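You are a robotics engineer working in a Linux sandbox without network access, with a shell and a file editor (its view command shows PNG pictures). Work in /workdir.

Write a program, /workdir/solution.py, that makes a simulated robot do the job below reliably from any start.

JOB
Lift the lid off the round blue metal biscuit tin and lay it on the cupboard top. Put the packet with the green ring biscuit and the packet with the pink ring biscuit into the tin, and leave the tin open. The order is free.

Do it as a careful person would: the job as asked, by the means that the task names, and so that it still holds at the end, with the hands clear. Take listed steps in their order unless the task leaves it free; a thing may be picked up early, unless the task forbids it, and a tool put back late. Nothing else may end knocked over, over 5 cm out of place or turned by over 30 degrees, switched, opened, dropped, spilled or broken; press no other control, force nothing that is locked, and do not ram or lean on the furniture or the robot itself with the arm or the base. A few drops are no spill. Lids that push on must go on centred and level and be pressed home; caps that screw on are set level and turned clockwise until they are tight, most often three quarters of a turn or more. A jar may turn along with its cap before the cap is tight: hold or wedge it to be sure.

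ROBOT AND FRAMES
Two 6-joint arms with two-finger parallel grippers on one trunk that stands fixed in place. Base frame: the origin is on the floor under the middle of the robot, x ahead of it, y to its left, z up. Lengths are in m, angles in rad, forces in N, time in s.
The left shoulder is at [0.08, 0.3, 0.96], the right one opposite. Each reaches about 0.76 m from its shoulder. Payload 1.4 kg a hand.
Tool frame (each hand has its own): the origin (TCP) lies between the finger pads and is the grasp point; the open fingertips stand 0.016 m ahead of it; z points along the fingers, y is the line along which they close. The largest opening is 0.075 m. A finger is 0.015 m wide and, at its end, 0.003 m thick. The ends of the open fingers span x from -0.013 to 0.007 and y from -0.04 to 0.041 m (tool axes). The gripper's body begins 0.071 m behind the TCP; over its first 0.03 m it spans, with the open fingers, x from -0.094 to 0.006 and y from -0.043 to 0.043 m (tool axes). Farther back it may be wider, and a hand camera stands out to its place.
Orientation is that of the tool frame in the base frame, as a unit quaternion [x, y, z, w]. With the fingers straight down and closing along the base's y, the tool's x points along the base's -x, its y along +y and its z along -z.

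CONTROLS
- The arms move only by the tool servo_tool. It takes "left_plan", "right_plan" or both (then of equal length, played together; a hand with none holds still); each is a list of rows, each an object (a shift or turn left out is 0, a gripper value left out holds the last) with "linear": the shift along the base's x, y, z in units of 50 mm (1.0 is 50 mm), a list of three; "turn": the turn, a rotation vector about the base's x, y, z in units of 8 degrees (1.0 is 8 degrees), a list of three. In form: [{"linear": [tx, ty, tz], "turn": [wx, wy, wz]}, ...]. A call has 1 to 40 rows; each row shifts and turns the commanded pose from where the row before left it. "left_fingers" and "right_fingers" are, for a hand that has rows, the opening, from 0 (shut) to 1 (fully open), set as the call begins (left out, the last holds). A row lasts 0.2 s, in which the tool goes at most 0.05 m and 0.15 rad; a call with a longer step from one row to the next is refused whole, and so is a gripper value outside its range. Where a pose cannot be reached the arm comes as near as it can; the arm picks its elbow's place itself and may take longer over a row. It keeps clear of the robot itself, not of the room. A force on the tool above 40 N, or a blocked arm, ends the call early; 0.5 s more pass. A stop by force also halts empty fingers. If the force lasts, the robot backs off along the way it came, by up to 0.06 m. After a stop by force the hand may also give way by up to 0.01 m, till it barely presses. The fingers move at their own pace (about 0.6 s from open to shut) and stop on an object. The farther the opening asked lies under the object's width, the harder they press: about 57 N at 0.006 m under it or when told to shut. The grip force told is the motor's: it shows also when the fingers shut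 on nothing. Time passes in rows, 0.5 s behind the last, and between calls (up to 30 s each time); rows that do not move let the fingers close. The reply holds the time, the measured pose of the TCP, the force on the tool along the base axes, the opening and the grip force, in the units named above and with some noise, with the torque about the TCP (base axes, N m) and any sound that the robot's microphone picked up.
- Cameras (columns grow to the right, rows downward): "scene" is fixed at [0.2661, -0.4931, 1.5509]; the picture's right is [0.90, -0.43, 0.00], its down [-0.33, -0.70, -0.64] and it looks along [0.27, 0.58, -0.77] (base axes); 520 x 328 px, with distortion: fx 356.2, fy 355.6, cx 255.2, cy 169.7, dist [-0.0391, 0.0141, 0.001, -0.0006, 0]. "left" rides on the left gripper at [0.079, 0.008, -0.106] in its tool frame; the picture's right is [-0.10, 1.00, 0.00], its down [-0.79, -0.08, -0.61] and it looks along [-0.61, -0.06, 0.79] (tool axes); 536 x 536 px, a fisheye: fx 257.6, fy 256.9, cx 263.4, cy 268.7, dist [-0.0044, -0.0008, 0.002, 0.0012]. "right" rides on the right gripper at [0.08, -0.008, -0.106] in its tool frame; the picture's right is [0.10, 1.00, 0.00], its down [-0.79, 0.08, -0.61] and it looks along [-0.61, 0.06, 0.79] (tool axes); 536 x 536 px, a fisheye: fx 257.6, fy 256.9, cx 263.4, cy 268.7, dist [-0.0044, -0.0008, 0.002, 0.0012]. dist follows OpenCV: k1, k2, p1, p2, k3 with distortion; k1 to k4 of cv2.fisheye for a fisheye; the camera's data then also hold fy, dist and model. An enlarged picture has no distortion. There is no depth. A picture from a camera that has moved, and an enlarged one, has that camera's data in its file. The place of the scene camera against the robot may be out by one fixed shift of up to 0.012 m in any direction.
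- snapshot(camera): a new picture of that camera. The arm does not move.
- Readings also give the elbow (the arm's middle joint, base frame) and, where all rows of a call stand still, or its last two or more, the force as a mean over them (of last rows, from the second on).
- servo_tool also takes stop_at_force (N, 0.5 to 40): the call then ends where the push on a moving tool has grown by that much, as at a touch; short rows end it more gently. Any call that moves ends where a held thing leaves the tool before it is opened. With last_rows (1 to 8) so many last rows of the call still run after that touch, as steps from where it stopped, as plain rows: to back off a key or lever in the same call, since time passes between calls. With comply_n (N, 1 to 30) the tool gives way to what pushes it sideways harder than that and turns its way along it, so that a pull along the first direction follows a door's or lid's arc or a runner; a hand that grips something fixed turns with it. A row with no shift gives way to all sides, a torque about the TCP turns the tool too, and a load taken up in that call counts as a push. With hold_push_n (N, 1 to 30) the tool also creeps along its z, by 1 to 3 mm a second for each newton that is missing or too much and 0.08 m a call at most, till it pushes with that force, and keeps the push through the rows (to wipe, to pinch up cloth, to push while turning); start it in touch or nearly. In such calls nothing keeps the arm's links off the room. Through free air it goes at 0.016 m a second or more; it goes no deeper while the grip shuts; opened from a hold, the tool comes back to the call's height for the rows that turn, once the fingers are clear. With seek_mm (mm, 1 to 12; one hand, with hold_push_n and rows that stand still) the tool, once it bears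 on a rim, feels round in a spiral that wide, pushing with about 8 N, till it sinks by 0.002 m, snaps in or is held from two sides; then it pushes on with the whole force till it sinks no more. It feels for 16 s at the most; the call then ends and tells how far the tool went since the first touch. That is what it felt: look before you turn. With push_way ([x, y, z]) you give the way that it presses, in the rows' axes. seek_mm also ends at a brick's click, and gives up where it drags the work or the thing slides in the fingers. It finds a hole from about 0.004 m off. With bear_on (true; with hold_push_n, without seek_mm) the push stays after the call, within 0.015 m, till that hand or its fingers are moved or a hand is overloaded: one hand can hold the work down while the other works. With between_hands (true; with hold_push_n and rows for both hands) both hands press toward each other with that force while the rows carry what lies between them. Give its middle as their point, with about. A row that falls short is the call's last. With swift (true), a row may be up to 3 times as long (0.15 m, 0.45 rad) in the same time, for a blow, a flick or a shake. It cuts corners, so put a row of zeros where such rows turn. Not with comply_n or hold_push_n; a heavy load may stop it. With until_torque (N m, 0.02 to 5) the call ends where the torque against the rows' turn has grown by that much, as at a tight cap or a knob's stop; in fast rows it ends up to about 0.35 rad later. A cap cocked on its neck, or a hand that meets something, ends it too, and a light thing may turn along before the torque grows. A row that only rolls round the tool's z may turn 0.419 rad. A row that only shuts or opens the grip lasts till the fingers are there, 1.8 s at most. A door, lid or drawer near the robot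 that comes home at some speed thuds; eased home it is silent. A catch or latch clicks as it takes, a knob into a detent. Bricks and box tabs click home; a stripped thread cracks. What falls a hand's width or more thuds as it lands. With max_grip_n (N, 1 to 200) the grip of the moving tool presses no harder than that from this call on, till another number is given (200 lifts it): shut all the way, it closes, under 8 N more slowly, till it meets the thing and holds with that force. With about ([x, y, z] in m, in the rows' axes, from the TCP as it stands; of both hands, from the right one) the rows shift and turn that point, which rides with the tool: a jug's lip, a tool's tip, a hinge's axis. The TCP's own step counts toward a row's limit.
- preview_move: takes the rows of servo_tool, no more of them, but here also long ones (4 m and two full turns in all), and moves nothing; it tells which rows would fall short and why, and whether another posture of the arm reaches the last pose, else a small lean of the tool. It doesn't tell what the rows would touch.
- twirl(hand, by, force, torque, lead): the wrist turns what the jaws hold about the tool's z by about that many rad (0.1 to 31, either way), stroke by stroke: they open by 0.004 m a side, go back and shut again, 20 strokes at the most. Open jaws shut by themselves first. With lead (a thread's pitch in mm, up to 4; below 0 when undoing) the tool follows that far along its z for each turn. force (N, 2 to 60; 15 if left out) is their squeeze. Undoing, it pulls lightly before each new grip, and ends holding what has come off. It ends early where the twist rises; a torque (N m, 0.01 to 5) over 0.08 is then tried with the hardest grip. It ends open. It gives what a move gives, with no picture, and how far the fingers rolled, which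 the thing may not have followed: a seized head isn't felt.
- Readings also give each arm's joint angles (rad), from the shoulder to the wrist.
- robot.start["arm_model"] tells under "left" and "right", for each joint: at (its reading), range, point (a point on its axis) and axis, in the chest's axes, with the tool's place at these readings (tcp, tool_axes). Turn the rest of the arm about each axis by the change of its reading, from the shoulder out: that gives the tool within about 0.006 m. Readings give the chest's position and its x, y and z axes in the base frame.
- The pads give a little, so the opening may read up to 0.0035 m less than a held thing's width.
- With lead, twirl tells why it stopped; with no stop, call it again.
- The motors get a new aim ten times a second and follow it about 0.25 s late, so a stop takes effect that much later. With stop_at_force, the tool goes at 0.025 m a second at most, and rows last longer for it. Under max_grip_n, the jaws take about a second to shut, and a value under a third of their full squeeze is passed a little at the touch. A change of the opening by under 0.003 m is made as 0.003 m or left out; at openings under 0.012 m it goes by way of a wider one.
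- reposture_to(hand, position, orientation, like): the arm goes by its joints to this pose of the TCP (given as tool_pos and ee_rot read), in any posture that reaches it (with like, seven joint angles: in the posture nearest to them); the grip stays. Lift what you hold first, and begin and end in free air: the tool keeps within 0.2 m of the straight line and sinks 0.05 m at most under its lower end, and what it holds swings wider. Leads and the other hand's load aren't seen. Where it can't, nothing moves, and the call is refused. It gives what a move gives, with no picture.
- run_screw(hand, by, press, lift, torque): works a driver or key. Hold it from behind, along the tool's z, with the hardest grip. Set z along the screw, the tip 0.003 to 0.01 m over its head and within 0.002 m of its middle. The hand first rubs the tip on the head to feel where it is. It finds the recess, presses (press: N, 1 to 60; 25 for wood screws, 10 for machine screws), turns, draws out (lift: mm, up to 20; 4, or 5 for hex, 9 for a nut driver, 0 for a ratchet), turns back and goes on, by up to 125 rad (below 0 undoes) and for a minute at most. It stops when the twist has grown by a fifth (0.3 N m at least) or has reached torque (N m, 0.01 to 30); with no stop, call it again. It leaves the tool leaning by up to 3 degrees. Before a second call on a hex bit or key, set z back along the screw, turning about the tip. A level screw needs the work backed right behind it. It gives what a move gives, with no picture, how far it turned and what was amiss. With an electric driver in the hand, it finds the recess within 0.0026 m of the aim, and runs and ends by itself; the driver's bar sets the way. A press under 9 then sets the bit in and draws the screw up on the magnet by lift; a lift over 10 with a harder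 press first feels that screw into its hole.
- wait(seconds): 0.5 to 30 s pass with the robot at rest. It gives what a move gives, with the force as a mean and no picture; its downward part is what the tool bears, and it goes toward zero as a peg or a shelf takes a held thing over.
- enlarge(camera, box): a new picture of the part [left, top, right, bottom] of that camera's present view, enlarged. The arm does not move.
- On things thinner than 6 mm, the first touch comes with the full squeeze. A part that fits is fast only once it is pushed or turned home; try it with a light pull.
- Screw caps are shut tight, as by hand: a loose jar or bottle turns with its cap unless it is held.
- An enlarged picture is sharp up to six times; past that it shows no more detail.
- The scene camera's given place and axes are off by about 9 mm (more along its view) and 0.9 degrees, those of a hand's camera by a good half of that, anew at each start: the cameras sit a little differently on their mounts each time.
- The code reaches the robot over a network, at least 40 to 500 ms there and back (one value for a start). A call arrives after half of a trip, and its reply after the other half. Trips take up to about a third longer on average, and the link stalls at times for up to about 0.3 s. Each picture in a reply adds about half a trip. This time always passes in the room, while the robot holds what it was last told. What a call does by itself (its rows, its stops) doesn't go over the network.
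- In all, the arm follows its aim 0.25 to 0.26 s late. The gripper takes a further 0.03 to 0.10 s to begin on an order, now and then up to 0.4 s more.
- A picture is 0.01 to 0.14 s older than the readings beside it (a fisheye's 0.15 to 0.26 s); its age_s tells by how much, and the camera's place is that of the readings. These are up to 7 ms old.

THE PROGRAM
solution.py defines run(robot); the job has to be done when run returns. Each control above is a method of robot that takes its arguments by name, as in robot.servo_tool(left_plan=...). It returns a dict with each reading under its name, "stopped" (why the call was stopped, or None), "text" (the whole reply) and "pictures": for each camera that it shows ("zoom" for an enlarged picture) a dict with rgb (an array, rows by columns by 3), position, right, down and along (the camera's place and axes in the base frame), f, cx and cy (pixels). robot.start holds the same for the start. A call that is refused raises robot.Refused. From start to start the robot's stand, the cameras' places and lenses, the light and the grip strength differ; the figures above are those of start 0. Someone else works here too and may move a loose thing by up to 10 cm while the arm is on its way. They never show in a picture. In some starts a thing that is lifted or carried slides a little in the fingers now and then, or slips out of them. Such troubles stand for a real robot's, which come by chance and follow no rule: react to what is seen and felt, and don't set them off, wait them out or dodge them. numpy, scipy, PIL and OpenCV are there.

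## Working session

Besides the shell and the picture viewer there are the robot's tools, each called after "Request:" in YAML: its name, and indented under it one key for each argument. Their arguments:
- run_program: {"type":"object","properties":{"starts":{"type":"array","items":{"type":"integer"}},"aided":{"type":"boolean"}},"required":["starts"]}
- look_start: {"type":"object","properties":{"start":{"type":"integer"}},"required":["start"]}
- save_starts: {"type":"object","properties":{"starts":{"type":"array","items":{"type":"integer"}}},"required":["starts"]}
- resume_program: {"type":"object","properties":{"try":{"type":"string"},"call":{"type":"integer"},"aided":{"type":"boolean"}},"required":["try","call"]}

Start 0 reads:
time_s: 0.0
left_tool_pos: [0.3988, 0.2973, 0.8857]
left_ee_rot: [0.005, 1.0, -0.004, 0.004]
left_ft_force: [0.2, 0.2, -0.3]
left_ft_torque: [-0.02, 0.0, 0.0]
left_grip_width: 0.0752
left_grasp_force: 0.2
left_joint angles: [0.005, 0.464, 0.0, 1.627, 1.042, 1.564, -0.005]
left_elbow: [0.198, 0.299, 1.196]
right_tool_pos: [0.3986, -0.3002, 0.8843]
right_ee_rot: [-0.004, 1.0, -0.003, 0.003]
right_ft_force: [0.6, 0.4, 0.7]
right_ft_torque: [-0.02, -0.01, 0.02]
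right_grip_width: 0.0752
right_grasp_force: 0.1
right_joint angles: [0.003, 0.468, 0.0, 1.627, 1.04, 1.578, -0.005]
right_elbow: [0.1992, -0.2989, 1.1961]
chest position: [-0.0, 0.0, 0.9601]
chest axes: [[1.0, 0.0, 0.0], [0.0, 1.0, 0.0], [0.0, 0.0, 1.0]]
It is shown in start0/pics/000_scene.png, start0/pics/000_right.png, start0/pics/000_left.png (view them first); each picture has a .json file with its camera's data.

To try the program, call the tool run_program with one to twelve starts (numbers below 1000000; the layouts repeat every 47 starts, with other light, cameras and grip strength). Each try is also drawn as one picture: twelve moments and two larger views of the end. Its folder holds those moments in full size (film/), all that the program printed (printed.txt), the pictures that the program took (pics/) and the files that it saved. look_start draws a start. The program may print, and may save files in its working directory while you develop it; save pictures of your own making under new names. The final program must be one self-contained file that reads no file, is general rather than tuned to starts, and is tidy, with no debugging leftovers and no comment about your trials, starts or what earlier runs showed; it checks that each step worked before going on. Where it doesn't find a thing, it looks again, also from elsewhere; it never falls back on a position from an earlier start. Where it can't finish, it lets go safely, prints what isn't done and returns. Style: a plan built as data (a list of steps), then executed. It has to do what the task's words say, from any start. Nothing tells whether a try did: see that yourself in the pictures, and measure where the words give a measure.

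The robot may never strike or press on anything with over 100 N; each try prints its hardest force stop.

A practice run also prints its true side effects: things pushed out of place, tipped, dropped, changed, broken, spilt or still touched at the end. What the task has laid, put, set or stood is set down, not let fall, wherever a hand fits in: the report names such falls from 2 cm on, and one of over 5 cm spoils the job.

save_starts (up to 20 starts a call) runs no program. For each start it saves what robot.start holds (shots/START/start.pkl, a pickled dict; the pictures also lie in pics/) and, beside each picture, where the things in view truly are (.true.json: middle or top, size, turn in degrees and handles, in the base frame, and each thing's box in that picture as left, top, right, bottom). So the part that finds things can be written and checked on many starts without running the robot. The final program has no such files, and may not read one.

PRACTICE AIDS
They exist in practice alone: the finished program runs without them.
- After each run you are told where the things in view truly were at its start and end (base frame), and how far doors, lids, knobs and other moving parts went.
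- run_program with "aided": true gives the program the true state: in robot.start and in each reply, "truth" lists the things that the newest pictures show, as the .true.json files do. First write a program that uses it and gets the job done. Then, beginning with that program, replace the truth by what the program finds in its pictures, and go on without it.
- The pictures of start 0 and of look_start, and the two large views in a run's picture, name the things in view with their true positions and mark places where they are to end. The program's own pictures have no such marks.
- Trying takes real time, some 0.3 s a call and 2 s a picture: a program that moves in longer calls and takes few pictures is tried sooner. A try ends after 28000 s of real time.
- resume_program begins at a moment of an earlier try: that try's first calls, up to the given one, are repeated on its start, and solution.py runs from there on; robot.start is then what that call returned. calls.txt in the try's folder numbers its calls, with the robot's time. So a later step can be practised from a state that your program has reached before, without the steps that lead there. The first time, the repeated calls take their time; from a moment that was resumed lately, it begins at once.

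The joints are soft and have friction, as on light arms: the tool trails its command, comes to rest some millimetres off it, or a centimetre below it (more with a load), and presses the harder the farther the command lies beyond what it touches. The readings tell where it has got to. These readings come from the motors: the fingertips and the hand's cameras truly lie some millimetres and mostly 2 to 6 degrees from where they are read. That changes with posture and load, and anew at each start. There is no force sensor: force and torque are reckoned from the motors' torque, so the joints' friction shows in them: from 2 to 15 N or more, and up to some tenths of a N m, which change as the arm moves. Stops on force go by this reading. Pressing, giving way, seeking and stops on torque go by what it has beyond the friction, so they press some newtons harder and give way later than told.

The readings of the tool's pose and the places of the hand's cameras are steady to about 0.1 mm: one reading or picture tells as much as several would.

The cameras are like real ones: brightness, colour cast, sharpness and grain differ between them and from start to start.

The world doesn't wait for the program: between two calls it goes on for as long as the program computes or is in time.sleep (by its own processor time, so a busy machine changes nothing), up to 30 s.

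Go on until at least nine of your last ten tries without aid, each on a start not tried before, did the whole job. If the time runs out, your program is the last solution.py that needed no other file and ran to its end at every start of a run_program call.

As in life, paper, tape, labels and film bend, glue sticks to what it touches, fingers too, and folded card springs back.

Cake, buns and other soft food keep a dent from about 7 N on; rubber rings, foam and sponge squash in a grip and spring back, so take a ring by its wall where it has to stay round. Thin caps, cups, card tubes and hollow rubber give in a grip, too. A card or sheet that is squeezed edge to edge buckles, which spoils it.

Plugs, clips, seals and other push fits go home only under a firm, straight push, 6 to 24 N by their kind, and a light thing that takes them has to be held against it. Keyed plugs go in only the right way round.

```bash
cd /workdir; ls -laR . | head -50; cat start0/pics/*.json; nproc; python3 -c "import cv2, scipy, numpy; print(cv2.__version__, scipy.__version__, numpy.__version__)"
```

```text
.:
total 16
drwxr-xr-x  4 agent agent 4096 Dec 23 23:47 .
drwxr-xr-x 22 root  root  4096 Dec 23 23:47 ..
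drwxr-xr-x  2 agent agent 4096 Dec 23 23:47 pics
drwxr-xr-x  3 agent agent 4096 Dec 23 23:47 start0

./pics:
total 8
drwxr-xr-x 2 agent agent 4096 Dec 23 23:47 .
drwxr-xr-x 4 agent agent 4096 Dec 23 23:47 ..

./start0:
total 12
drwxr-xr-x 3 agent agent 4096 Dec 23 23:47 .
drwxr-xr-x 4 agent agent 4096 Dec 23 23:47 ..
drwxr-xr-x 2 agent agent 4096 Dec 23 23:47 pics

./start0/pics:
total 916
drwxr-xr-x 2 agent agent   4096 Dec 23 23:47 .
drwxr-xr-x 3 agent agent   4096 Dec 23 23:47 ..
-rw-r--r-- 1 agent agent    274 Jan  1  1970 000_left.json
-rw-r--r-- 1 agent agent 327199 Jan  1  1970 000_left.png
-rw-r--r-- 1 agent agent    276 Jan  1  1970 000_right.json
-rw-r--r-- 1 agent agent 332994 Jan  1  1970 000_right.png
-rw-r--r-- 1 agent agent    276 Jan  1  1970 000_scene.json
-rw-r--r-- 1 agent agent 252964 Jan  1  1970 000_scene.png
{"position": [0.3179, 0.3071, 0.9906], "right": [0.109, 0.994, -0.0041], "down": [0.7809, -0.0831, 0.6191], "along": [0.6151, -0.0707, -0.7853], "f": 257.6, "cx": 263.4, "cy": 268.7, "fy": 256.9, "dist": [-0.0044, -0.0008, 0.002, 0.0012], "model": "fisheye", "age_s": 0.233}{"position": [0.3188, -0.3082, 0.9896], "right": [-0.1049, 0.9945, -0.0062], "down": [0.7829, 0.0865, 0.6162], "along": [0.6132, 0.0598, -0.7876], "f": 257.6, "cx": 263.4, "cy": 268.7, "fy": 256.9, "dist": [-0.0044, -0.0008, 0.002, 0.0012], "model": "fisheye", "age_s": 0.216}{"position": [0.2661, -0.4931, 1.5509], "right": [0.9036, -0.4284, 0.0], "down": [-0.3301, -0.6963, -0.6373], "along": [0.273, 0.5759, -0.7706], "f": 356.2, "cx": 255.2, "cy": 169.7, "fy": 355.6, "dist": [-0.0391, 0.0141, 0.001, -0.0006, 0], "model": "radial", "age_s": 0.098}2
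4.12.0 1.16.1 2.3.5
```

View /workdir/start0/pics/000_scene.png

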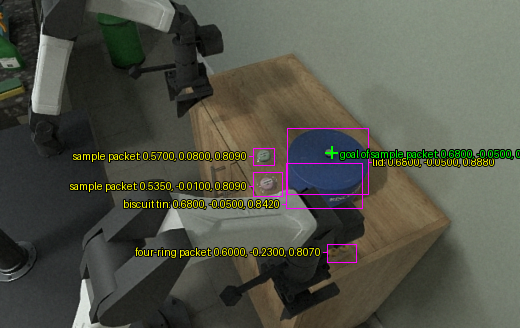

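View /workdir/start0/pics/000_right.png

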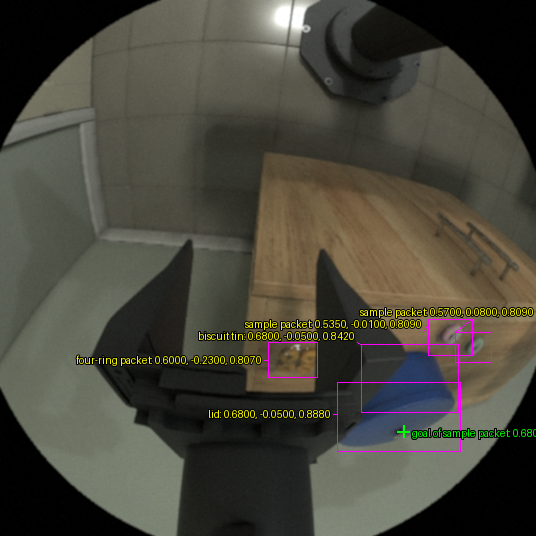

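View /workdir/start0/pics/000_left.png

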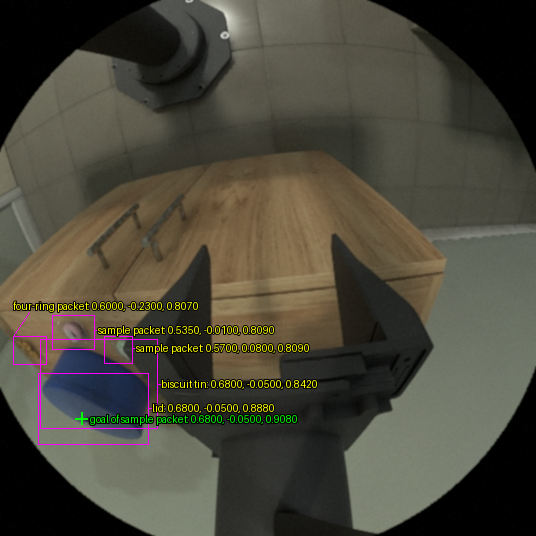

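Request:
save_starts:
  starts: [0,1,2,3,4,5,6,7,8,9,10,11,12,13,14,15,16,17,18,19]

```text
shots/0: start.pkl, pics/000_scene.true.json, pics/000_right.true.json, pics/000_left.true.json
shots/1: start.pkl, pics/000_scene.true.json, pics/000_right.true.json, pics/000_left.true.json
shots/2: start.pkl, pics/000_scene.true.json, pics/000_right.true.json, pics/000_left.true.json
shots/3: start.pkl, pics/000_scene.true.json, pics/000_right.true.json, pics/000_left.true.json
shots/4: start.pkl, pics/000_scene.true.json, pics/000_right.true.json, pics/000_left.true.json
shots/5: start.pkl, pics/000_scene.true.json, pics/000_right.true.json, pics/000_left.true.json
shots/6: start.pkl, pics/000_scene.true.json, pics/000_right.true.json, pics/000_left.true.json
shots/7: start.pkl, pics/000_scene.true.json, pics/000_right.true.json, pics/000_left.true.json
shots/8: start.pkl, pics/000_scene.true.json, pics/000_right.true.json, pics/000_left.true.json
shots/9: start.pkl, pics/000_scene.true.json, pics/000_right.true.json, pics/000_left.true.json
shots/10: start.pkl, pics/000_scene.true.json, pics/000_right.true.json, pics/000_left.true.json
shots/11: start.pkl, pics/000_scene.true.json, pics/000_right.true.json, pics/000_left.true.json
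shots/12: start.pkl, pics/000_scene.true.json, pics/000_right.true.json, pics/000_left.true.json
shots/13: start.pkl, pics/000_scene.true.json, pics/000_right.true.json, pics/000_left.true.json
shots/14: start.pkl, pics/000_scene.true.json, pics/000_right.true.json, pics/000_left.true.json
shots/15: start.pkl, pics/000_scene.true.json, pics/000_right.true.json, pics/000_left.true.json
shots/16: start.pkl, pics/000_scene.true.json, pics/000_right.true.json, pics/000_left.true.json
shots/17: start.pkl, pics/000_scene.true.json, pics/000_right.true.json, pics/000_left.true.json
shots/18: start.pkl, pics/000_scene.true.json, pics/000_right.true.json, pics/000_left.true.json
shots/19: start.pkl, pics/000_scene.true.json, pics/000_right.true.json, pics/000_left.true.json
```

```bash
cd /workdir; ls shots/0 shots/0/pics; cat shots/0/pics/000_scene.true.json; echo; python3 -c "
import pickle,numpy as np
d=pickle.load(open('shots/0/start.pkl','rb'))
for k,v in d.items():
    if k=='pictures':
        for c,p in v.items(): print(c,{a:(b.shape if a=='rgb' else b) for a,b in p.items()})
    else: print(k,repr(v))
"
```

```text
shots/0:
pics
start.pkl

shots/0/pics:
000_left.json
000_left.png
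000_left.true.json
000_right.json
000_right.png
000_right.true.json
000_scene.json
000_scene.png
000_scene.true.json
{"time_s": 0.0, "things": [{"name": "biscuit tin", "centre": [0.68, -0.05, 0.842], "size": [0.196, 0.196, 0.085], "yaw": 0.0, "tilt": 0, "foot_top_z": [0.8, 0.885], "box": [286, 163, 362, 208]}, {"name": "sample packet", "centre": [0.57, 0.08, 0.809], "size": [0.058, 0.06, 0.017], "yaw": 0.0, "tilt": 0, "foot_top_z": [0.8, 0.817], "box": [253, 148, 274, 165]}, {"name": "sample packet", "centre": [0.535, -0.01, 0.809], "size": [0.058, 0.061, 0.017], "yaw": 0.0, "tilt": 0, "foot_top_z": [0.8, 0.817], "box": [253, 172, 282, 196]}, {"name": "four-ring packet", "centre": [0.6, -0.23, 0.807], "size": [0.067, 0.072, 0.014], "yaw": 0.0, "tilt": 0, "foot_top_z": [0.8, 0.813], "box": [327, 244, 356, 262]}, {"name": "lid", "centre": [0.68, -0.05, 0.888], "size": [0.202, 0.202, 0.034], "yaw": 0.0, "tilt": 0, "foot_top_z": [0.871, 0.905], "handles": [[0.68, -0.05, 0.9]], "box": [287, 128, 368, 194]}]}
stopped None
text 'time_s: 0.0\nleft_tool_pos: [0.3988, 0.2973, 0.8857]\nleft_ee_rot: [0.005, 1.0, -0.004, 0.004]\nleft_ft_force: [0.2, 0.2, -0.3]\nleft_ft_torque: [-0.02, 0.0, 0.0]\nleft_grip_width: 0.0752\nleft_grasp_force: 0.2\nleft_joint angles: [0.005, 0.464, 0.0, 1.627, 1.042, 1.564, -0.005]\nleft_elbow: [0.198, 0.299, 1.196]\nright_tool_pos: [0.3986, -0.3002, 0.8843]\nright_ee_rot: [-0.004, 1.0, -0.003, 0.003]\nright_ft_force: [0.6, 0.4, 0.7]\nright_ft_torque: [-0.02, -0.01, 0.02]\nright_grip_width: 0.0752\nright_grasp_force: 0.1\nright_joint angles: [0.003, 0.468, 0.0, 1.627, 1.04, 1.578, -0.005]\nright_elbow: [0.1992, -0.2989, 1.1961]\nchest position: [-0.0, 0.0, 0.9601]\nchest axes: [[1.0, 0.0, 0.0], [0.0, 1.0, 0.0], [0.0, 0.0, 1.0]]'
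time_s 0.0
left_tool_pos [0.3988, 0.2973, 0.8857]
left_ee_rot [0.005, 1.0, -0.004, 0.004]
left_ft_force [0.2, 0.2, -0.3]
left_ft_torque [-0.02, 0.0, 0.0]
left_grip_width 0.0752
left_grasp_force 0.2
left_joint angles [0.005, 0.464, 0.0, 1.627, 1.042, 1.564, -0.005]
left_elbow [0.198, 0.299, 1.196]
right_tool_pos [0.3986, -0.3002, 0.8843]
right_ee_rot [-0.004, 1.0, -0.003, 0.003]
right_ft_force [0.6, 0.4, 0.7]
right_ft_torque [-0.02, -0.01, 0.02]
right_grip_width 0.0752
right_grasp_force 0.1
right_joint angles [0.003, 0.468, 0.0, 1.627, 1.04, 1.578, -0.005]
right_elbow [0.1992, -0.2989, 1.1961]
chest position [-0.0, 0.0, 0.9601]
chest axes [[1.0, 0.0, 0.0], [0.0, 1.0, 0.0], [0.0, 0.0, 1.0]]
scene {'position': array([ 0.2661, -0.4931,  1.5509]), 'right': array([ 0.9036, -0.4284,  0.    ]), 'down': array([-0.3301, -0.6963, -0.6373]), 'along': array([ 0.273 ,  0.5759, -0.7706]), 'f': 356.2, 'cx': 255.2, 'cy': 169.7, 'fy': 355.6, 'dist': array([-0.0391,  0.0141,  0.001 , -0.0006,  0.    ]), 'model': 'radial', 'age_s': 0.098, 'rgb': (328, 520, 3)}
right {'position': array([ 0.3188, -0.3082,  0.9896]), 'right': array([-0.1049,  0.9945, -0.0062]), 'down': array([0.7829, 0.0865, 0.6162]), 'along': array([ 0.6132,  0.0598, -0.7876]), 'f': 257.6, 'cx': 263.4, 'cy': 268.7, 'fy': 256.9, 'dist': array([-0.0044, -0.0008,  0.002 ,  0.0012]), 'model': 'fisheye', 'age_s': 0.216, 'rgb': (536, 536, 3)}
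left {'position': array([0.3179, 0.3071, 0.9906]), 'right': array([ 0.109 ,  0.994 , -0.0041]), 'down': array([ 0.7809, -0.0831,  0.6191]), 'along': array([ 0.6151, -0.0707, -0.7853]), 'f': 257.6, 'cx': 263.4, 'cy': 268.7, 'fy': 256.9, 'dist': array([-0.0044, -0.0008,  0.002 ,  0.0012]), 'model': 'fisheye', 'age_s': 0.233, 'rgb': (536, 536, 3)}
arm_model {'left': {'at': [0.00524, 0.46496, 0.0, 1.62595, 1.04266, 1.56469, -0.00541], 'range': [[-2.58309, 3.01942], [-1.53589, 2.05949], [0.0, 0.0], [0.03491, 3.05433], [-1.53589, 1.53589], [0.03491, 3.10669], [-2.05949, 2.05949]], 'point': [[0.06, 0.3, -0.0409], [0.08, 0.2999, 0.0], [0.08, 0.2999, 0.0], [0.1984, 0.2992, 0.236], [0.4408, 0.298, 0.1662], [0.4809, 0.2978, 0.0926], [0.4417, 0.2978, 0.0569]], 'axis': [[0.0, 0.0, -1.0], [0.0053, 1.0, 0.0], [0.0, 0.0, 0.0], [0.0053, 1.0, 0.0], [0.0053, 1.0, 0.0], [1.0, -0.0053, 0.0079], [-0.0078, 0.0062, 1.0]], 'slides': [False, False, False, False, False, False, False], 'tcp': [0.3987, 0.2974, -0.0744], 'tool_axes': [[-0.9999, 0.0107, -0.0079], [0.0108, 0.9999, -0.0061], [0.0078, -0.0062, -1.0]]}, 'right': {'at': [0.00384, 0.4681, 0.0, 1.62734, 1.04091, 1.5776, -0.00471], 'range': [[-2.58309, 3.01942], [-1.53589, 2.05949], [0.0, 0.0], [0.03491, 3.05433], [-1.53589, 1.53589], [0.03491, 3.10669], [-2.05949, 2.05949]], 'point': [[0.06, -0.3, -0.0409], [0.08, -0.2999, 0.0], [0.08, -0.2999, 0.0], [0.1991, -0.2995, 0.2356], [0.4412, -0.2985, 0.1648], [0.4811, -0.2984, 0.0911], [0.4418, -0.2988, 0.0555]], 'axis': [[0.0, 0.0, 1.0], [-0.0038, 1.0, 0.0], [0.0, 0.0, 0.0], [-0.0038, 1.0, 0.0], [-0.0038, 1.0, 0.0], [-1.0, -0.0038, -0.0054], [0.0054, -0.0068, -1.0]], 'slides': [False, False, False, False, False, False, False], 'tcp': [0.3985, -0.3001, -0.0757], 'tool_axes': [[-1.0, -0.0084, -0.0053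], [-0.0084, 0.9999, -0.0068], [0.0054, -0.0068, -1.0]]}}
```

```bash
cd /workdir; python3 -c "
import pickle,numpy as np,json
from PIL import Image
ims=[]
for s in range(20):
    d=pickle.load(open(f'shots/{s}/start.pkl','rb'))
    ims.append(d['pictures']['scene']['rgb'])
    print(s, d['pictures']['scene']['position'], d['left_tool_pos'], d['chest position'])
for n in range(2):
    g=np.vstack([np.hstack(ims[n*10+i*3:n*10+i*3+3]) for i in range(3)])
    Image.fromarray(g).save(f'pics/grid{n}.png')
"
```

```text
0 [ 0.2661 -0.4931  1.5509] [0.3988, 0.2973, 0.8857] [-0.0, 0.0, 0.9601]
1 [0.6135 0.5187 1.5888] [0.3976, 0.3011, 0.8863] [0.0, 0.0, 0.96]
2 [0.0807 0.4755 1.9336] [0.3931, 0.3028, 0.8905] [0.0001, 0.0002, 0.9599]
3 [ 0.6745 -0.4675  1.6185] [0.3966, 0.2979, 0.8856] [0.0001, -0.0001, 0.9601]
4 [ 0.1652 -0.6318  1.8684] [0.3972, 0.2993, 0.885] [-0.0, -0.0001, 0.96]
5 [ 0.2507 -0.385   1.6308] [0.397, 0.3002, 0.8851] [0.0001, 0.0, 0.9601]
6 [0.761  0.6226 1.4141] [0.3978, 0.298, 0.8856] [-0.0002, -0.0001, 0.96]
7 [ 0.7702 -0.5947  1.4561] [0.3971, 0.2992, 0.8857] [0.0, 0.0, 0.96]
8 [ 0.5378 -0.5621  1.5522] [0.3972, 0.3011, 0.8849] [0.0001, -0.0002, 0.96]
9 [ 0.1789 -0.4499  1.5387] [0.3973, 0.3031, 0.8854] [0.0002, -0.0, 0.96]
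10 [ 0.2298 -0.4115  1.6016] [0.3972, 0.3005, 0.8857] [-0.0001, -0.0001, 0.96]
11 [ 0.5624 -0.6536  1.4384] [0.3976, 0.3007, 0.8861] [0.0001, 0.0001, 0.96]
12 [ 0.1876 -0.4349  1.556 ] [0.3969, 0.2977, 0.8848] [0.0002, -0.0001, 0.9599]
13 [ 0.5561 -0.5549  1.5592] [0.3978, 0.2975, 0.8847] [-0.0, -0.0001, 0.9599]
14 [ 0.624  -0.6186  1.4771] [0.3969, 0.3023, 0.8852] [-0.0, -0.0, 0.9599]
15 [ 0.6801 -0.5554  1.5357] [0.3968, 0.2999, 0.8851] [-0.0001, -0.0001, 0.96]
16 [ 0.2127 -0.7872  1.7564] [0.3971, 0.302, 0.8852] [0.0, 0.0002, 0.96]
17 [0.689  0.4982 1.5882] [0.3973, 0.2998, 0.885] [0.0, 0.0002, 0.9601]
18 [0.2218 0.38   1.6205] [0.3974, 0.3029, 0.8854] [-0.0, 0.0001, 0.9599]
19 [ 0.641  -0.453   1.6348] [0.3998, 0.3029, 0.8866] [-0.0001, 0.0, 0.9601]
```

View /workdir/pics/grid0.png

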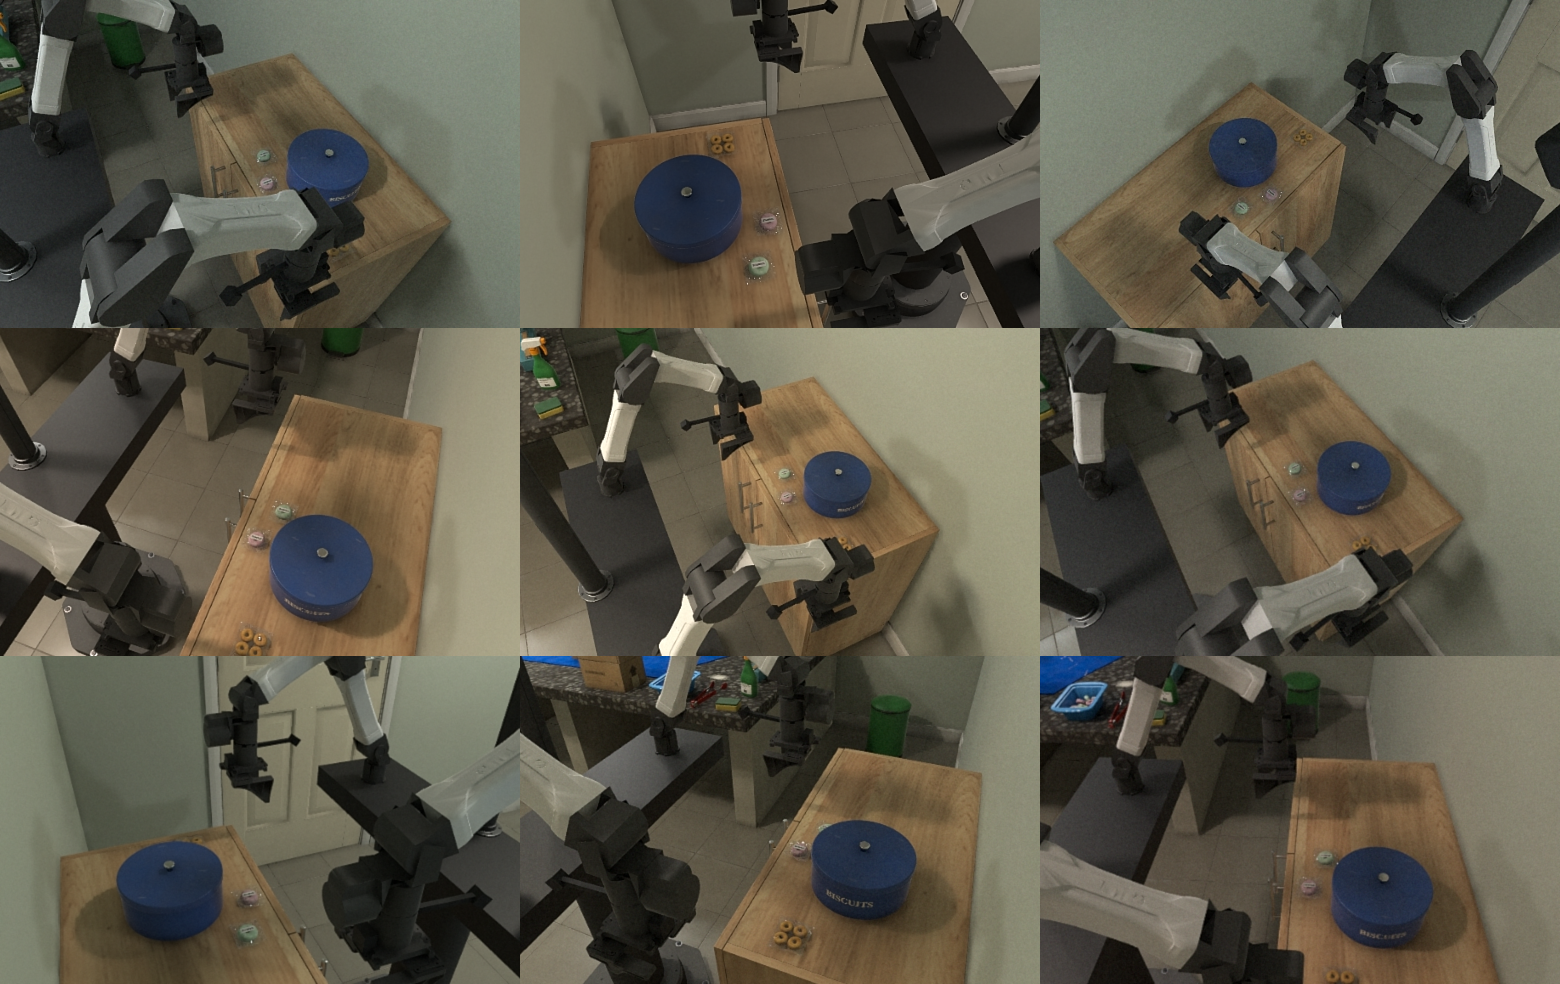

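View /workdir/pics/grid1.png

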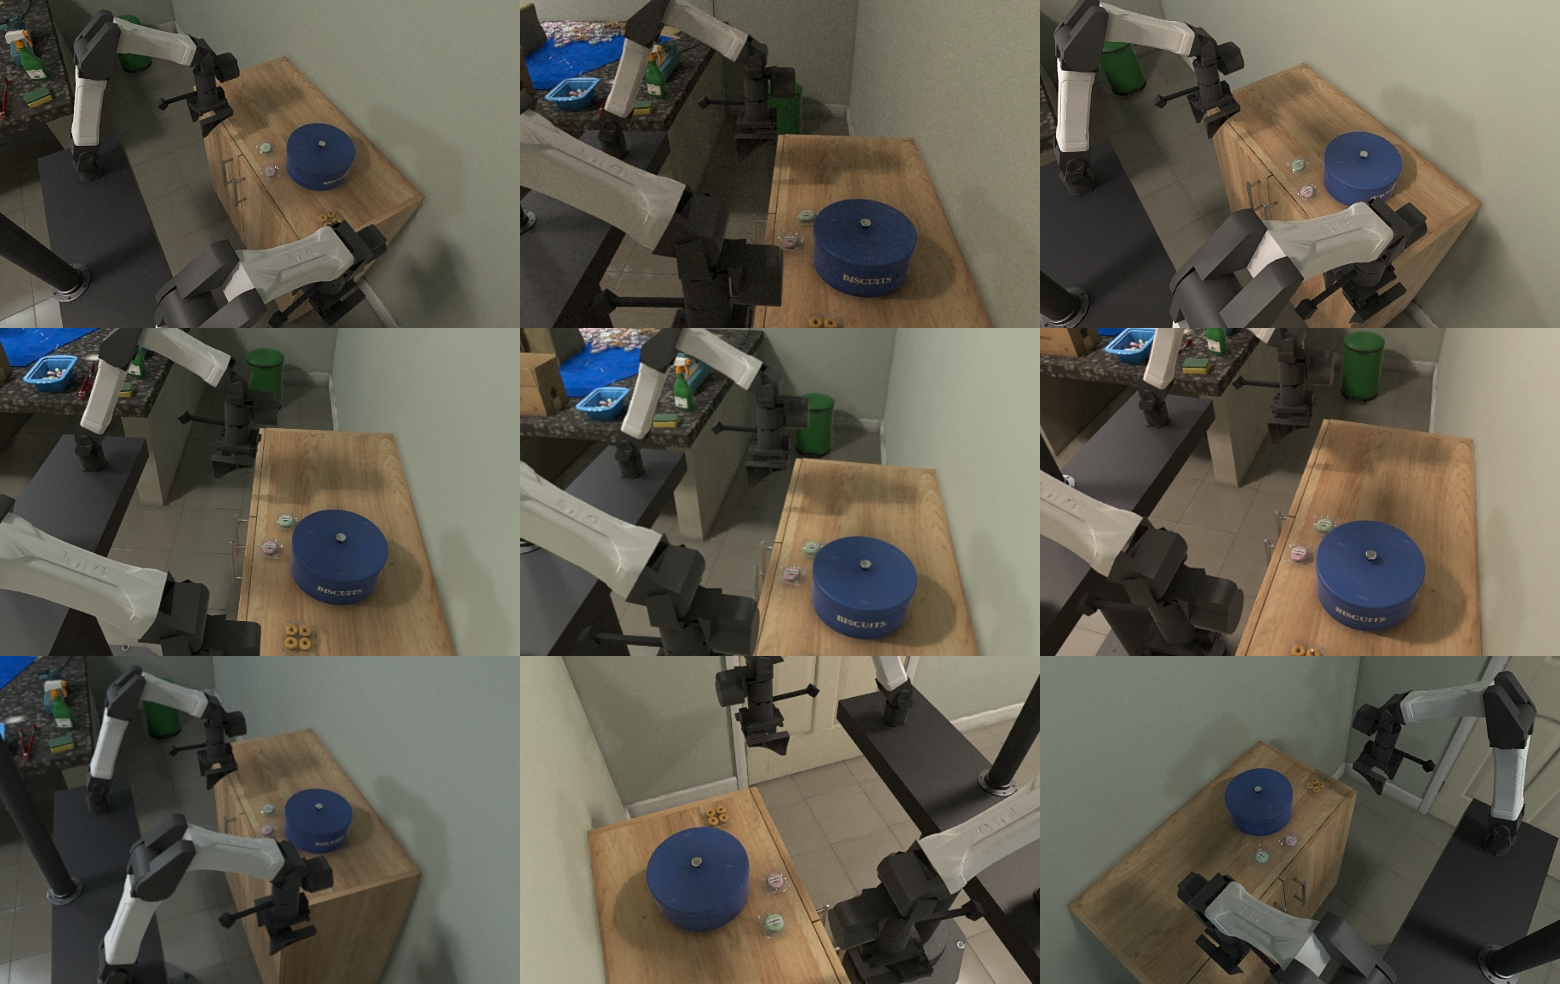

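```bash
cd /workdir; python3 -c "
import json
for s in range(20):
    T={}
    print('--',s)
    for c in ['scene','left','right']:
        for t in json.load(open(f'shots/{s}/pics/000_{c}.true.json'))['things']:
            T[(t['name'],tuple(t['centre']))]=t
    for k,t in sorted(T.items()):
        print('  ',t['name'],t['centre'],t['size'],t['yaw'],t['tilt'],t['foot_top_z'],t.get('handles',''))
"
```

```text
-- 0
   biscuit tin [0.68, -0.05, 0.842] [0.196, 0.196, 0.085] 0.0 0 [0.8, 0.885] 
   four-ring packet [0.6, -0.23, 0.807] [0.067, 0.072, 0.014] 0.0 0 [0.8, 0.813] 
   lid [0.68, -0.05, 0.888] [0.202, 0.202, 0.034] 0.0 0 [0.871, 0.905] [[0.68, -0.05, 0.9]]
   sample packet [0.535, -0.01, 0.809] [0.058, 0.061, 0.017] 0.0 0 [0.8, 0.817] 
   sample packet [0.57, 0.08, 0.809] [0.058, 0.06, 0.017] 0.0 0 [0.8, 0.817] 
-- 1
   biscuit tin [0.68, 0.05, 0.842] [0.196, 0.196, 0.085] 0.0 0 [0.8, 0.885] 
   four-ring packet [0.6, -0.13, 0.807] [0.067, 0.072, 0.014] 0.0 0 [0.8, 0.813] 
   lid [0.68, 0.05, 0.888] [0.202, 0.202, 0.034] 0.0 0 [0.871, 0.905] [[0.68, 0.05, 0.9]]
   sample packet [0.535, 0.09, 0.809] [0.058, 0.061, 0.017] 0.0 0 [0.8, 0.817] 
   sample packet [0.57, 0.18, 0.809] [0.058, 0.06, 0.017] 0.0 0 [0.8, 0.817] 
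-- 2
   biscuit tin [0.68, 0.0, 0.842] [0.196, 0.196, 0.085] 0.0 0 [0.8, 0.885] 
   four-ring packet [0.6, -0.18, 0.807] [0.067, 0.072, 0.014] 0.0 0 [0.8, 0.813] 
   lid [0.68, 0.0, 0.888] [0.202, 0.202, 0.034] 0.0 0 [0.871, 0.905] [[0.68, 0.0, 0.9]]
   sample packet [0.535, 0.04, 0.809] [0.058, 0.061, 0.017] 0.0 0 [0.8, 0.817] 
   sample packet [0.57, 0.13, 0.809] [0.058, 0.06, 0.017] 0.0 0 [0.8, 0.817] 
-- 3
   biscuit tin [0.68, -0.05, 0.842] [0.196, 0.196, 0.085] 0.0 0 [0.8, 0.885] 
   four-ring packet [0.6, -0.23, 0.807] [0.067, 0.072, 0.014] 0.0 0 [0.8, 0.813] 
   lid [0.68, -0.05, 0.888] [0.202, 0.202, 0.034] 0.0 0 [0.871, 0.905] [[0.68, -0.05, 0.9]]
   sample packet [0.535, -0.01, 0.809] [0.058, 0.061, 0.017] 0.0 0 [0.8, 0.817] 
   sample packet [0.57, 0.08, 0.809] [0.058, 0.06, 0.017] 0.0 0 [0.8, 0.817] 
-- 4
   biscuit tin [0.68, 0.05, 0.842] [0.196, 0.196, 0.085] 0.0 0 [0.8, 0.885] 
   four-ring packet [0.6, -0.13, 0.807] [0.067, 0.072, 0.014] 0.0 0 [0.8, 0.813] 
   lid [0.68, 0.05, 0.888] [0.202, 0.202, 0.034] 0.0 0 [0.871, 0.905] [[0.68, 0.05, 0.9]]
   sample packet [0.535, 0.09, 0.809] [0.058, 0.061, 0.017] 0.0 0 [0.8, 0.817] 
   sample packet [0.57, 0.18, 0.809] [0.058, 0.06, 0.017] 0.0 0 [0.8, 0.817] 
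-- 5
   biscuit tin [0.68, 0.0, 0.842] [0.196, 0.196, 0.085] 0.0 0 [0.8, 0.885] 
   four-ring packet [0.6, -0.18, 0.807] [0.067, 0.072, 0.014] 0.0 0 [0.8, 0.813] 
   lid [0.68, 0.0, 0.888] [0.202, 0.202, 0.034] 0.0 0 [0.871, 0.905] [[0.68, 0.0, 0.9]]
   sample packet [0.535, 0.04, 0.809] [0.058, 0.061, 0.017] 0.0 0 [0.8, 0.817] 
   sample packet [0.57, 0.13, 0.809] [0.058, 0.06, 0.017] 0.0 0 [0.8, 0.817] 
-- 6
   biscuit tin [0.68, -0.05, 0.842] [0.196, 0.196, 0.085] 0.0 0 [0.8, 0.885] 
   four-ring packet [0.6, -0.23, 0.807] [0.067, 0.072, 0.014] 0.0 0 [0.8, 0.813] 
   lid [0.68, -0.05, 0.888] [0.202, 0.202, 0.034] 0.0 0 [0.871, 0.905] [[0.68, -0.05, 0.9]]
   sample packet [0.535, -0.01, 0.809] [0.058, 0.061, 0.017] 0.0 0 [0.8, 0.817] 
   sample packet [0.57, 0.08, 0.809] [0.058, 0.06, 0.017] 0.0 0 [0.8, 0.817] 
-- 7
   biscuit tin [0.68, 0.05, 0.842] [0.196, 0.196, 0.085] 0.0 0 [0.8, 0.885] 
   four-ring packet [0.6, -0.13, 0.807] [0.067, 0.072, 0.014] 0.0 0 [0.8, 0.813] 
   lid [0.68, 0.05, 0.888] [0.202, 0.202, 0.034] 0.0 0 [0.871, 0.905] [[0.68, 0.05, 0.9]]
   sample packet [0.535, 0.09, 0.809] [0.058, 0.061, 0.017] 0.0 0 [0.8, 0.817] 
   sample packet [0.57, 0.18, 0.809] [0.058, 0.06, 0.017] 0.0 0 [0.8, 0.817] 
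-- 8
   biscuit tin [0.68, 0.0, 0.842] [0.196, 0.196, 0.085] 0.0 0 [0.8, 0.885] 
   four-ring packet [0.6, -0.18, 0.807] [0.067, 0.072, 0.014] 0.0 0 [0.8, 0.813] 
   lid [0.68, 0.0, 0.888] [0.202, 0.202, 0.034] 0.0 0 [0.871, 0.905] [[0.68, 0.0, 0.9]]
   sample packet [0.535, 0.04, 0.809] [0.058, 0.061, 0.017] 0.0 0 [0.8, 0.817] 
   sample packet [0.57, 0.13, 0.809] [0.058, 0.06, 0.017] 0.0 0 [0.8, 0.817] 
-- 9
   biscuit tin [0.68, -0.05, 0.842] [0.196, 0.196, 0.085] 0.0 0 [0.8, 0.885] 
   four-ring packet [0.6, -0.23, 0.807] [0.067, 0.072, 0.014] 0.0 0 [0.8, 0.813] 
   lid [0.68, -0.05, 0.888] [0.202, 0.202, 0.034] 0.0 0 [0.871, 0.905] [[0.68, -0.05, 0.9]]
   sample packet [0.535, -0.01, 0.809] [0.058, 0.061, 0.017] 0.0 0 [0.8, 0.817] 
   sample packet [0.57, 0.08, 0.809] [0.058, 0.06, 0.017] 0.0 0 [0.8, 0.817] 
-- 10
   biscuit tin [0.68, 0.05, 0.842] [0.196, 0.196, 0.085] 0.0 0 [0.8, 0.885] 
   four-ring packet [0.6, -0.13, 0.807] [0.067, 0.072, 0.014] 0.0 0 [0.8, 0.813] 
   lid [0.68, 0.05, 0.888] [0.202, 0.202, 0.034] 0.0 0 [0.871, 0.905] [[0.68, 0.05, 0.9]]
   sample packet [0.535, 0.09, 0.809] [0.058, 0.061, 0.017] 0.0 0 [0.8, 0.817] 
   sample packet [0.57, 0.18, 0.809] [0.058, 0.06, 0.017] 0.0 0 [0.8, 0.817] 
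-- 11
   biscuit tin [0.68, 0.0, 0.842] [0.196, 0.196, 0.085] 0.0 0 [0.8, 0.885] 
   four-ring packet [0.6, -0.18, 0.807] [0.067, 0.072, 0.014] 0.0 0 [0.8, 0.813] 
   lid [0.68, 0.0, 0.888] [0.202, 0.202, 0.034] 0.0 0 [0.871, 0.905] [[0.68, 0.0, 0.9]]
   sample packet [0.535, 0.04, 0.809] [0.058, 0.061, 0.017] 0.0 0 [0.8, 0.817] 
   sample packet [0.57, 0.13, 0.809] [0.058, 0.06, 0.017] 0.0 0 [0.8, 0.817] 
-- 12
   biscuit tin [0.68, -0.05, 0.842] [0.196, 0.196, 0.085] 0.0 0 [0.8, 0.885] 
   four-ring packet [0.6, -0.23, 0.807] [0.067, 0.072, 0.014] 0.0 0 [0.8, 0.813] 
   lid [0.68, -0.05, 0.888] [0.202, 0.202, 0.034] 0.0 0 [0.871, 0.905] [[0.68, -0.05, 0.9]]
   sample packet [0.535, -0.01, 0.809] [0.058, 0.061, 0.017] 0.0 0 [0.8, 0.817] 
   sample packet [0.57, 0.08, 0.809] [0.058, 0.06, 0.017] 0.0 0 [0.8, 0.817] 
-- 13
   biscuit tin [0.68, 0.05, 0.842] [0.196, 0.196, 0.085] 0.0 0 [0.8, 0.885] 
   four-ring packet [0.6, -0.13, 0.807] [0.067, 0.072, 0.014] 0.0 0 [0.8, 0.813] 
   lid [0.68, 0.05, 0.888] [0.202, 0.202, 0.034] 0.0 0 [0.871, 0.905] [[0.68, 0.05, 0.9]]
   sample packet [0.535, 0.09, 0.809] [0.058, 0.061, 0.017] 0.0 0 [0.8, 0.817] 
   sample packet [0.57, 0.18, 0.809] [0.058, 0.06, 0.017] 0.0 0 [0.8, 0.817] 
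-- 14
   biscuit tin [0.68, 0.0, 0.842] [0.196, 0.196, 0.085] 0.0 0 [0.8, 0.885] 
   four-ring packet [0.6, -0.18, 0.807] [0.067, 0.072, 0.014] 0.0 0 [0.8, 0.813] 
   lid [0.68, 0.0, 0.888] [0.202, 0.202, 0.034] 0.0 0 [0.871, 0.905] [[0.68, 0.0, 0.9]]
   sample packet [0.535, 0.04, 0.809] [0.058, 0.061, 0.017] 0.0 0 [0.8, 0.817] 
   sample packet [0.57, 0.13, 0.809] [0.058, 0.06, 0.017] 0.0 0 [0.8, 0.817] 
-- 15
   biscuit tin [0.68, -0.05, 0.842] [0.196, 0.196, 0.085] 0.0 0 [0.8, 0.885] 
   four-ring packet [0.6, -0.23, 0.807] [0.067, 0.072, 0.014] 0.0 0 [0.8, 0.813] 
   lid [0.68, -0.05, 0.888] [0.202, 0.202, 0.034] 0.0 0 [0.871, 0.905] [[0.68, -0.05, 0.9]]
   sample packet [0.535, -0.01, 0.809] [0.058, 0.061, 0.017] 0.0 0 [0.8, 0.817] 
   sample packet [0.57, 0.08, 0.809] [0.058, 0.06, 0.017] 0.0 0 [0.8, 0.817] 
-- 16
   biscuit tin [0.68, 0.05, 0.842] [0.196, 0.196, 0.085] 0.0 0 [0.8, 0.885] 
   four-ring packet [0.6, -0.13, 0.807] [0.067, 0.072, 0.014] 0.0 0 [0.8, 0.813] 
   lid [0.68, 0.05, 0.888] [0.202, 0.202, 0.034] 0.0 0 [0.871, 0.905] [[0.68, 0.05, 0.9]]
   sample packet [0.535, 0.09, 0.809] [0.058, 0.061, 0.017] 0.0 0 [0.8, 0.817] 
   sample packet [0.57, 0.18, 0.809] [0.058, 0.06, 0.017] 0.0 0 [0.8, 0.817] 
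-- 17
   biscuit tin [0.68, 0.0, 0.842] [0.196, 0.196, 0.085] 0.0 0 [0.8, 0.885] 
   four-ring packet [0.6, -0.18, 0.807] [0.067, 0.072, 0.014] 0.0 0 [0.8, 0.813] 
   lid [0.68, 0.0, 0.888] [0.202, 0.202, 0.034] 0.0 0 [0.871, 0.905] [[0.68, 0.0, 0.9]]
   sample packet [0.535, 0.04, 0.809] [0.058, 0.061, 0.017] 0.0 0 [0.8, 0.817] 
   sample packet [0.57, 0.13, 0.809] [0.058, 0.06, 0.017] 0.0 0 [0.8, 0.817] 
-- 18
   biscuit tin [0.68, -0.05, 0.842] [0.196, 0.196, 0.085] 0.0 0 [0.8, 0.885] 
   four-ring packet [0.6, -0.23, 0.807] [0.067, 0.072, 0.014] 0.0 0 [0.8, 0.813] 
   lid [0.68, -0.05, 0.888] [0.202, 0.202, 0.034] 0.0 0 [0.871, 0.905] [[0.68, -0.05, 0.9]]
   sample packet [0.535, -0.01, 0.809] [0.058, 0.061, 0.017] 0.0 0 [0.8, 0.817] 
   sample packet [0.57, 0.08, 0.809] [0.058, 0.06, 0.017] 0.0 0 [0.8, 0.817] 
-- 19
   biscuit tin [0.68, 0.05, 0.842] [0.196, 0.196, 0.085] 0.0 0 [0.8, 0.885] 
   four-ring packet [0.6, -0.13, 0.807] [0.067, 0.072, 0.014] 0.0 0 [0.8, 0.813] 
   lid [0.68, 0.05, 0.888] [0.202, 0.202, 0.034] 0.0 0 [0.871, 0.905] [[0.68, 0.05, 0.9]]
   sample packet [0.535, 0.09, 0.809] [0.058, 0.061, 0.017] 0.0 0 [0.8, 0.817] 
   sample packet [0.57, 0.18, 0.809] [0.058, 0.06, 0.017] 0.0 0 [0.8, 0.817] 
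```

Request:
save_starts:
  starts: [20,21,22,23,24,25,26,27,28,29,30,31,32,33,34,35,36,37,38,39]

```text
shots/20: start.pkl, pics/000_scene.true.json, pics/000_right.true.json, pics/000_left.true.json
shots/21: start.pkl, pics/000_scene.true.json, pics/000_right.true.json, pics/000_left.true.json
shots/22: start.pkl, pics/000_scene.true.json, pics/000_right.true.json, pics/000_left.true.json
shots/23: start.pkl, pics/000_scene.true.json, pics/000_right.true.json, pics/000_left.true.json
shots/24: start.pkl, pics/000_scene.true.json, pics/000_right.true.json, pics/000_left.true.json
shots/25: start.pkl, pics/000_scene.true.json, pics/000_right.true.json, pics/000_left.true.json
shots/26: start.pkl, pics/000_scene.true.json, pics/000_right.true.json, pics/000_left.true.json
shots/27: start.pkl, pics/000_scene.true.json, pics/000_right.true.json, pics/000_left.true.json
shots/28: start.pkl, pics/000_scene.true.json, pics/000_right.true.json, pics/000_left.true.json
shots/29: start.pkl, pics/000_scene.true.json, pics/000_right.true.json, pics/000_left.true.json
shots/30: start.pkl, pics/000_scene.true.json, pics/000_right.true.json, pics/000_left.true.json
shots/31: start.pkl, pics/000_scene.true.json, pics/000_right.true.json, pics/000_left.true.json
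shots/32: start.pkl, pics/000_scene.true.json, pics/000_right.true.json, pics/000_left.true.json
shots/33: start.pkl, pics/000_scene.true.json, pics/000_right.true.json, pics/000_left.true.json
shots/34: start.pkl, pics/000_scene.true.json, pics/000_right.true.json, pics/000_left.true.json
shots/35: start.pkl, pics/000_scene.true.json, pics/000_right.true.json, pics/000_left.true.json
shots/36: start.pkl, pics/000_scene.true.json, pics/000_right.true.json, pics/000_left.true.json
shots/37: start.pkl, pics/000_scene.true.json, pics/000_right.true.json, pics/000_left.true.json
shots/38: start.pkl, pics/000_scene.true.json, pics/000_right.true.json, pics/000_left.true.json
shots/39: start.pkl, pics/000_scene.true.json, pics/000_right.true.json, pics/000_left.true.json
```

Request:
save_starts:
  starts: [40,41,42,43,44,45,46,1047,2048,3049,40050,50051,60052,700053,800054,900055,123456,234567,345678,456789]

```text
shots/40: start.pkl, pics/000_scene.true.json, pics/000_right.true.json, pics/000_left.true.json
shots/41: start.pkl, pics/000_scene.true.json, pics/000_right.true.json, pics/000_left.true.json
shots/42: start.pkl, pics/000_scene.true.json, pics/000_right.true.json, pics/000_left.true.json
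shots/43: start.pkl, pics/000_scene.true.json, pics/000_right.true.json, pics/000_left.true.json
shots/44: start.pkl, pics/000_scene.true.json, pics/000_right.true.json, pics/000_left.true.json
shots/45: start.pkl, pics/000_scene.true.json, pics/000_right.true.json, pics/000_left.true.json
shots/46: start.pkl, pics/000_scene.true.json, pics/000_right.true.json, pics/000_left.true.json
shots/1047: start.pkl, pics/000_scene.true.json, pics/000_right.true.json, pics/000_left.true.json
shots/2048: start.pkl, pics/000_scene.true.json, pics/000_right.true.json, pics/000_left.true.json
shots/3049: start.pkl, pics/000_scene.true.json, pics/000_right.true.json, pics/000_left.true.json
shots/40050: start.pkl, pics/000_scene.true.json, pics/000_right.true.json, pics/000_left.true.json
shots/50051: start.pkl, pics/000_scene.true.json, pics/000_right.true.json, pics/000_left.true.json
shots/60052: start.pkl, pics/000_scene.true.json, pics/000_right.true.json, pics/000_left.true.json
shots/700053: start.pkl, pics/000_scene.true.json, pics/000_right.true.json, pics/000_left.true.json
shots/800054: start.pkl, pics/000_scene.true.json, pics/000_right.true.json, pics/000_left.true.json
shots/900055: start.pkl, pics/000_scene.true.json, pics/000_right.true.json, pics/000_left.true.json
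shots/123456: start.pkl, pics/000_scene.true.json, pics/000_right.true.json, pics/000_left.true.json
shots/234567: start.pkl, pics/000_scene.true.json, pics/000_right.true.json, pics/000_left.true.json
shots/345678: start.pkl, pics/000_scene.true.json, pics/000_right.true.json, pics/000_left.true.json
shots/456789: start.pkl, pics/000_scene.true.json, pics/000_right.true.json, pics/000_left.true.json
```

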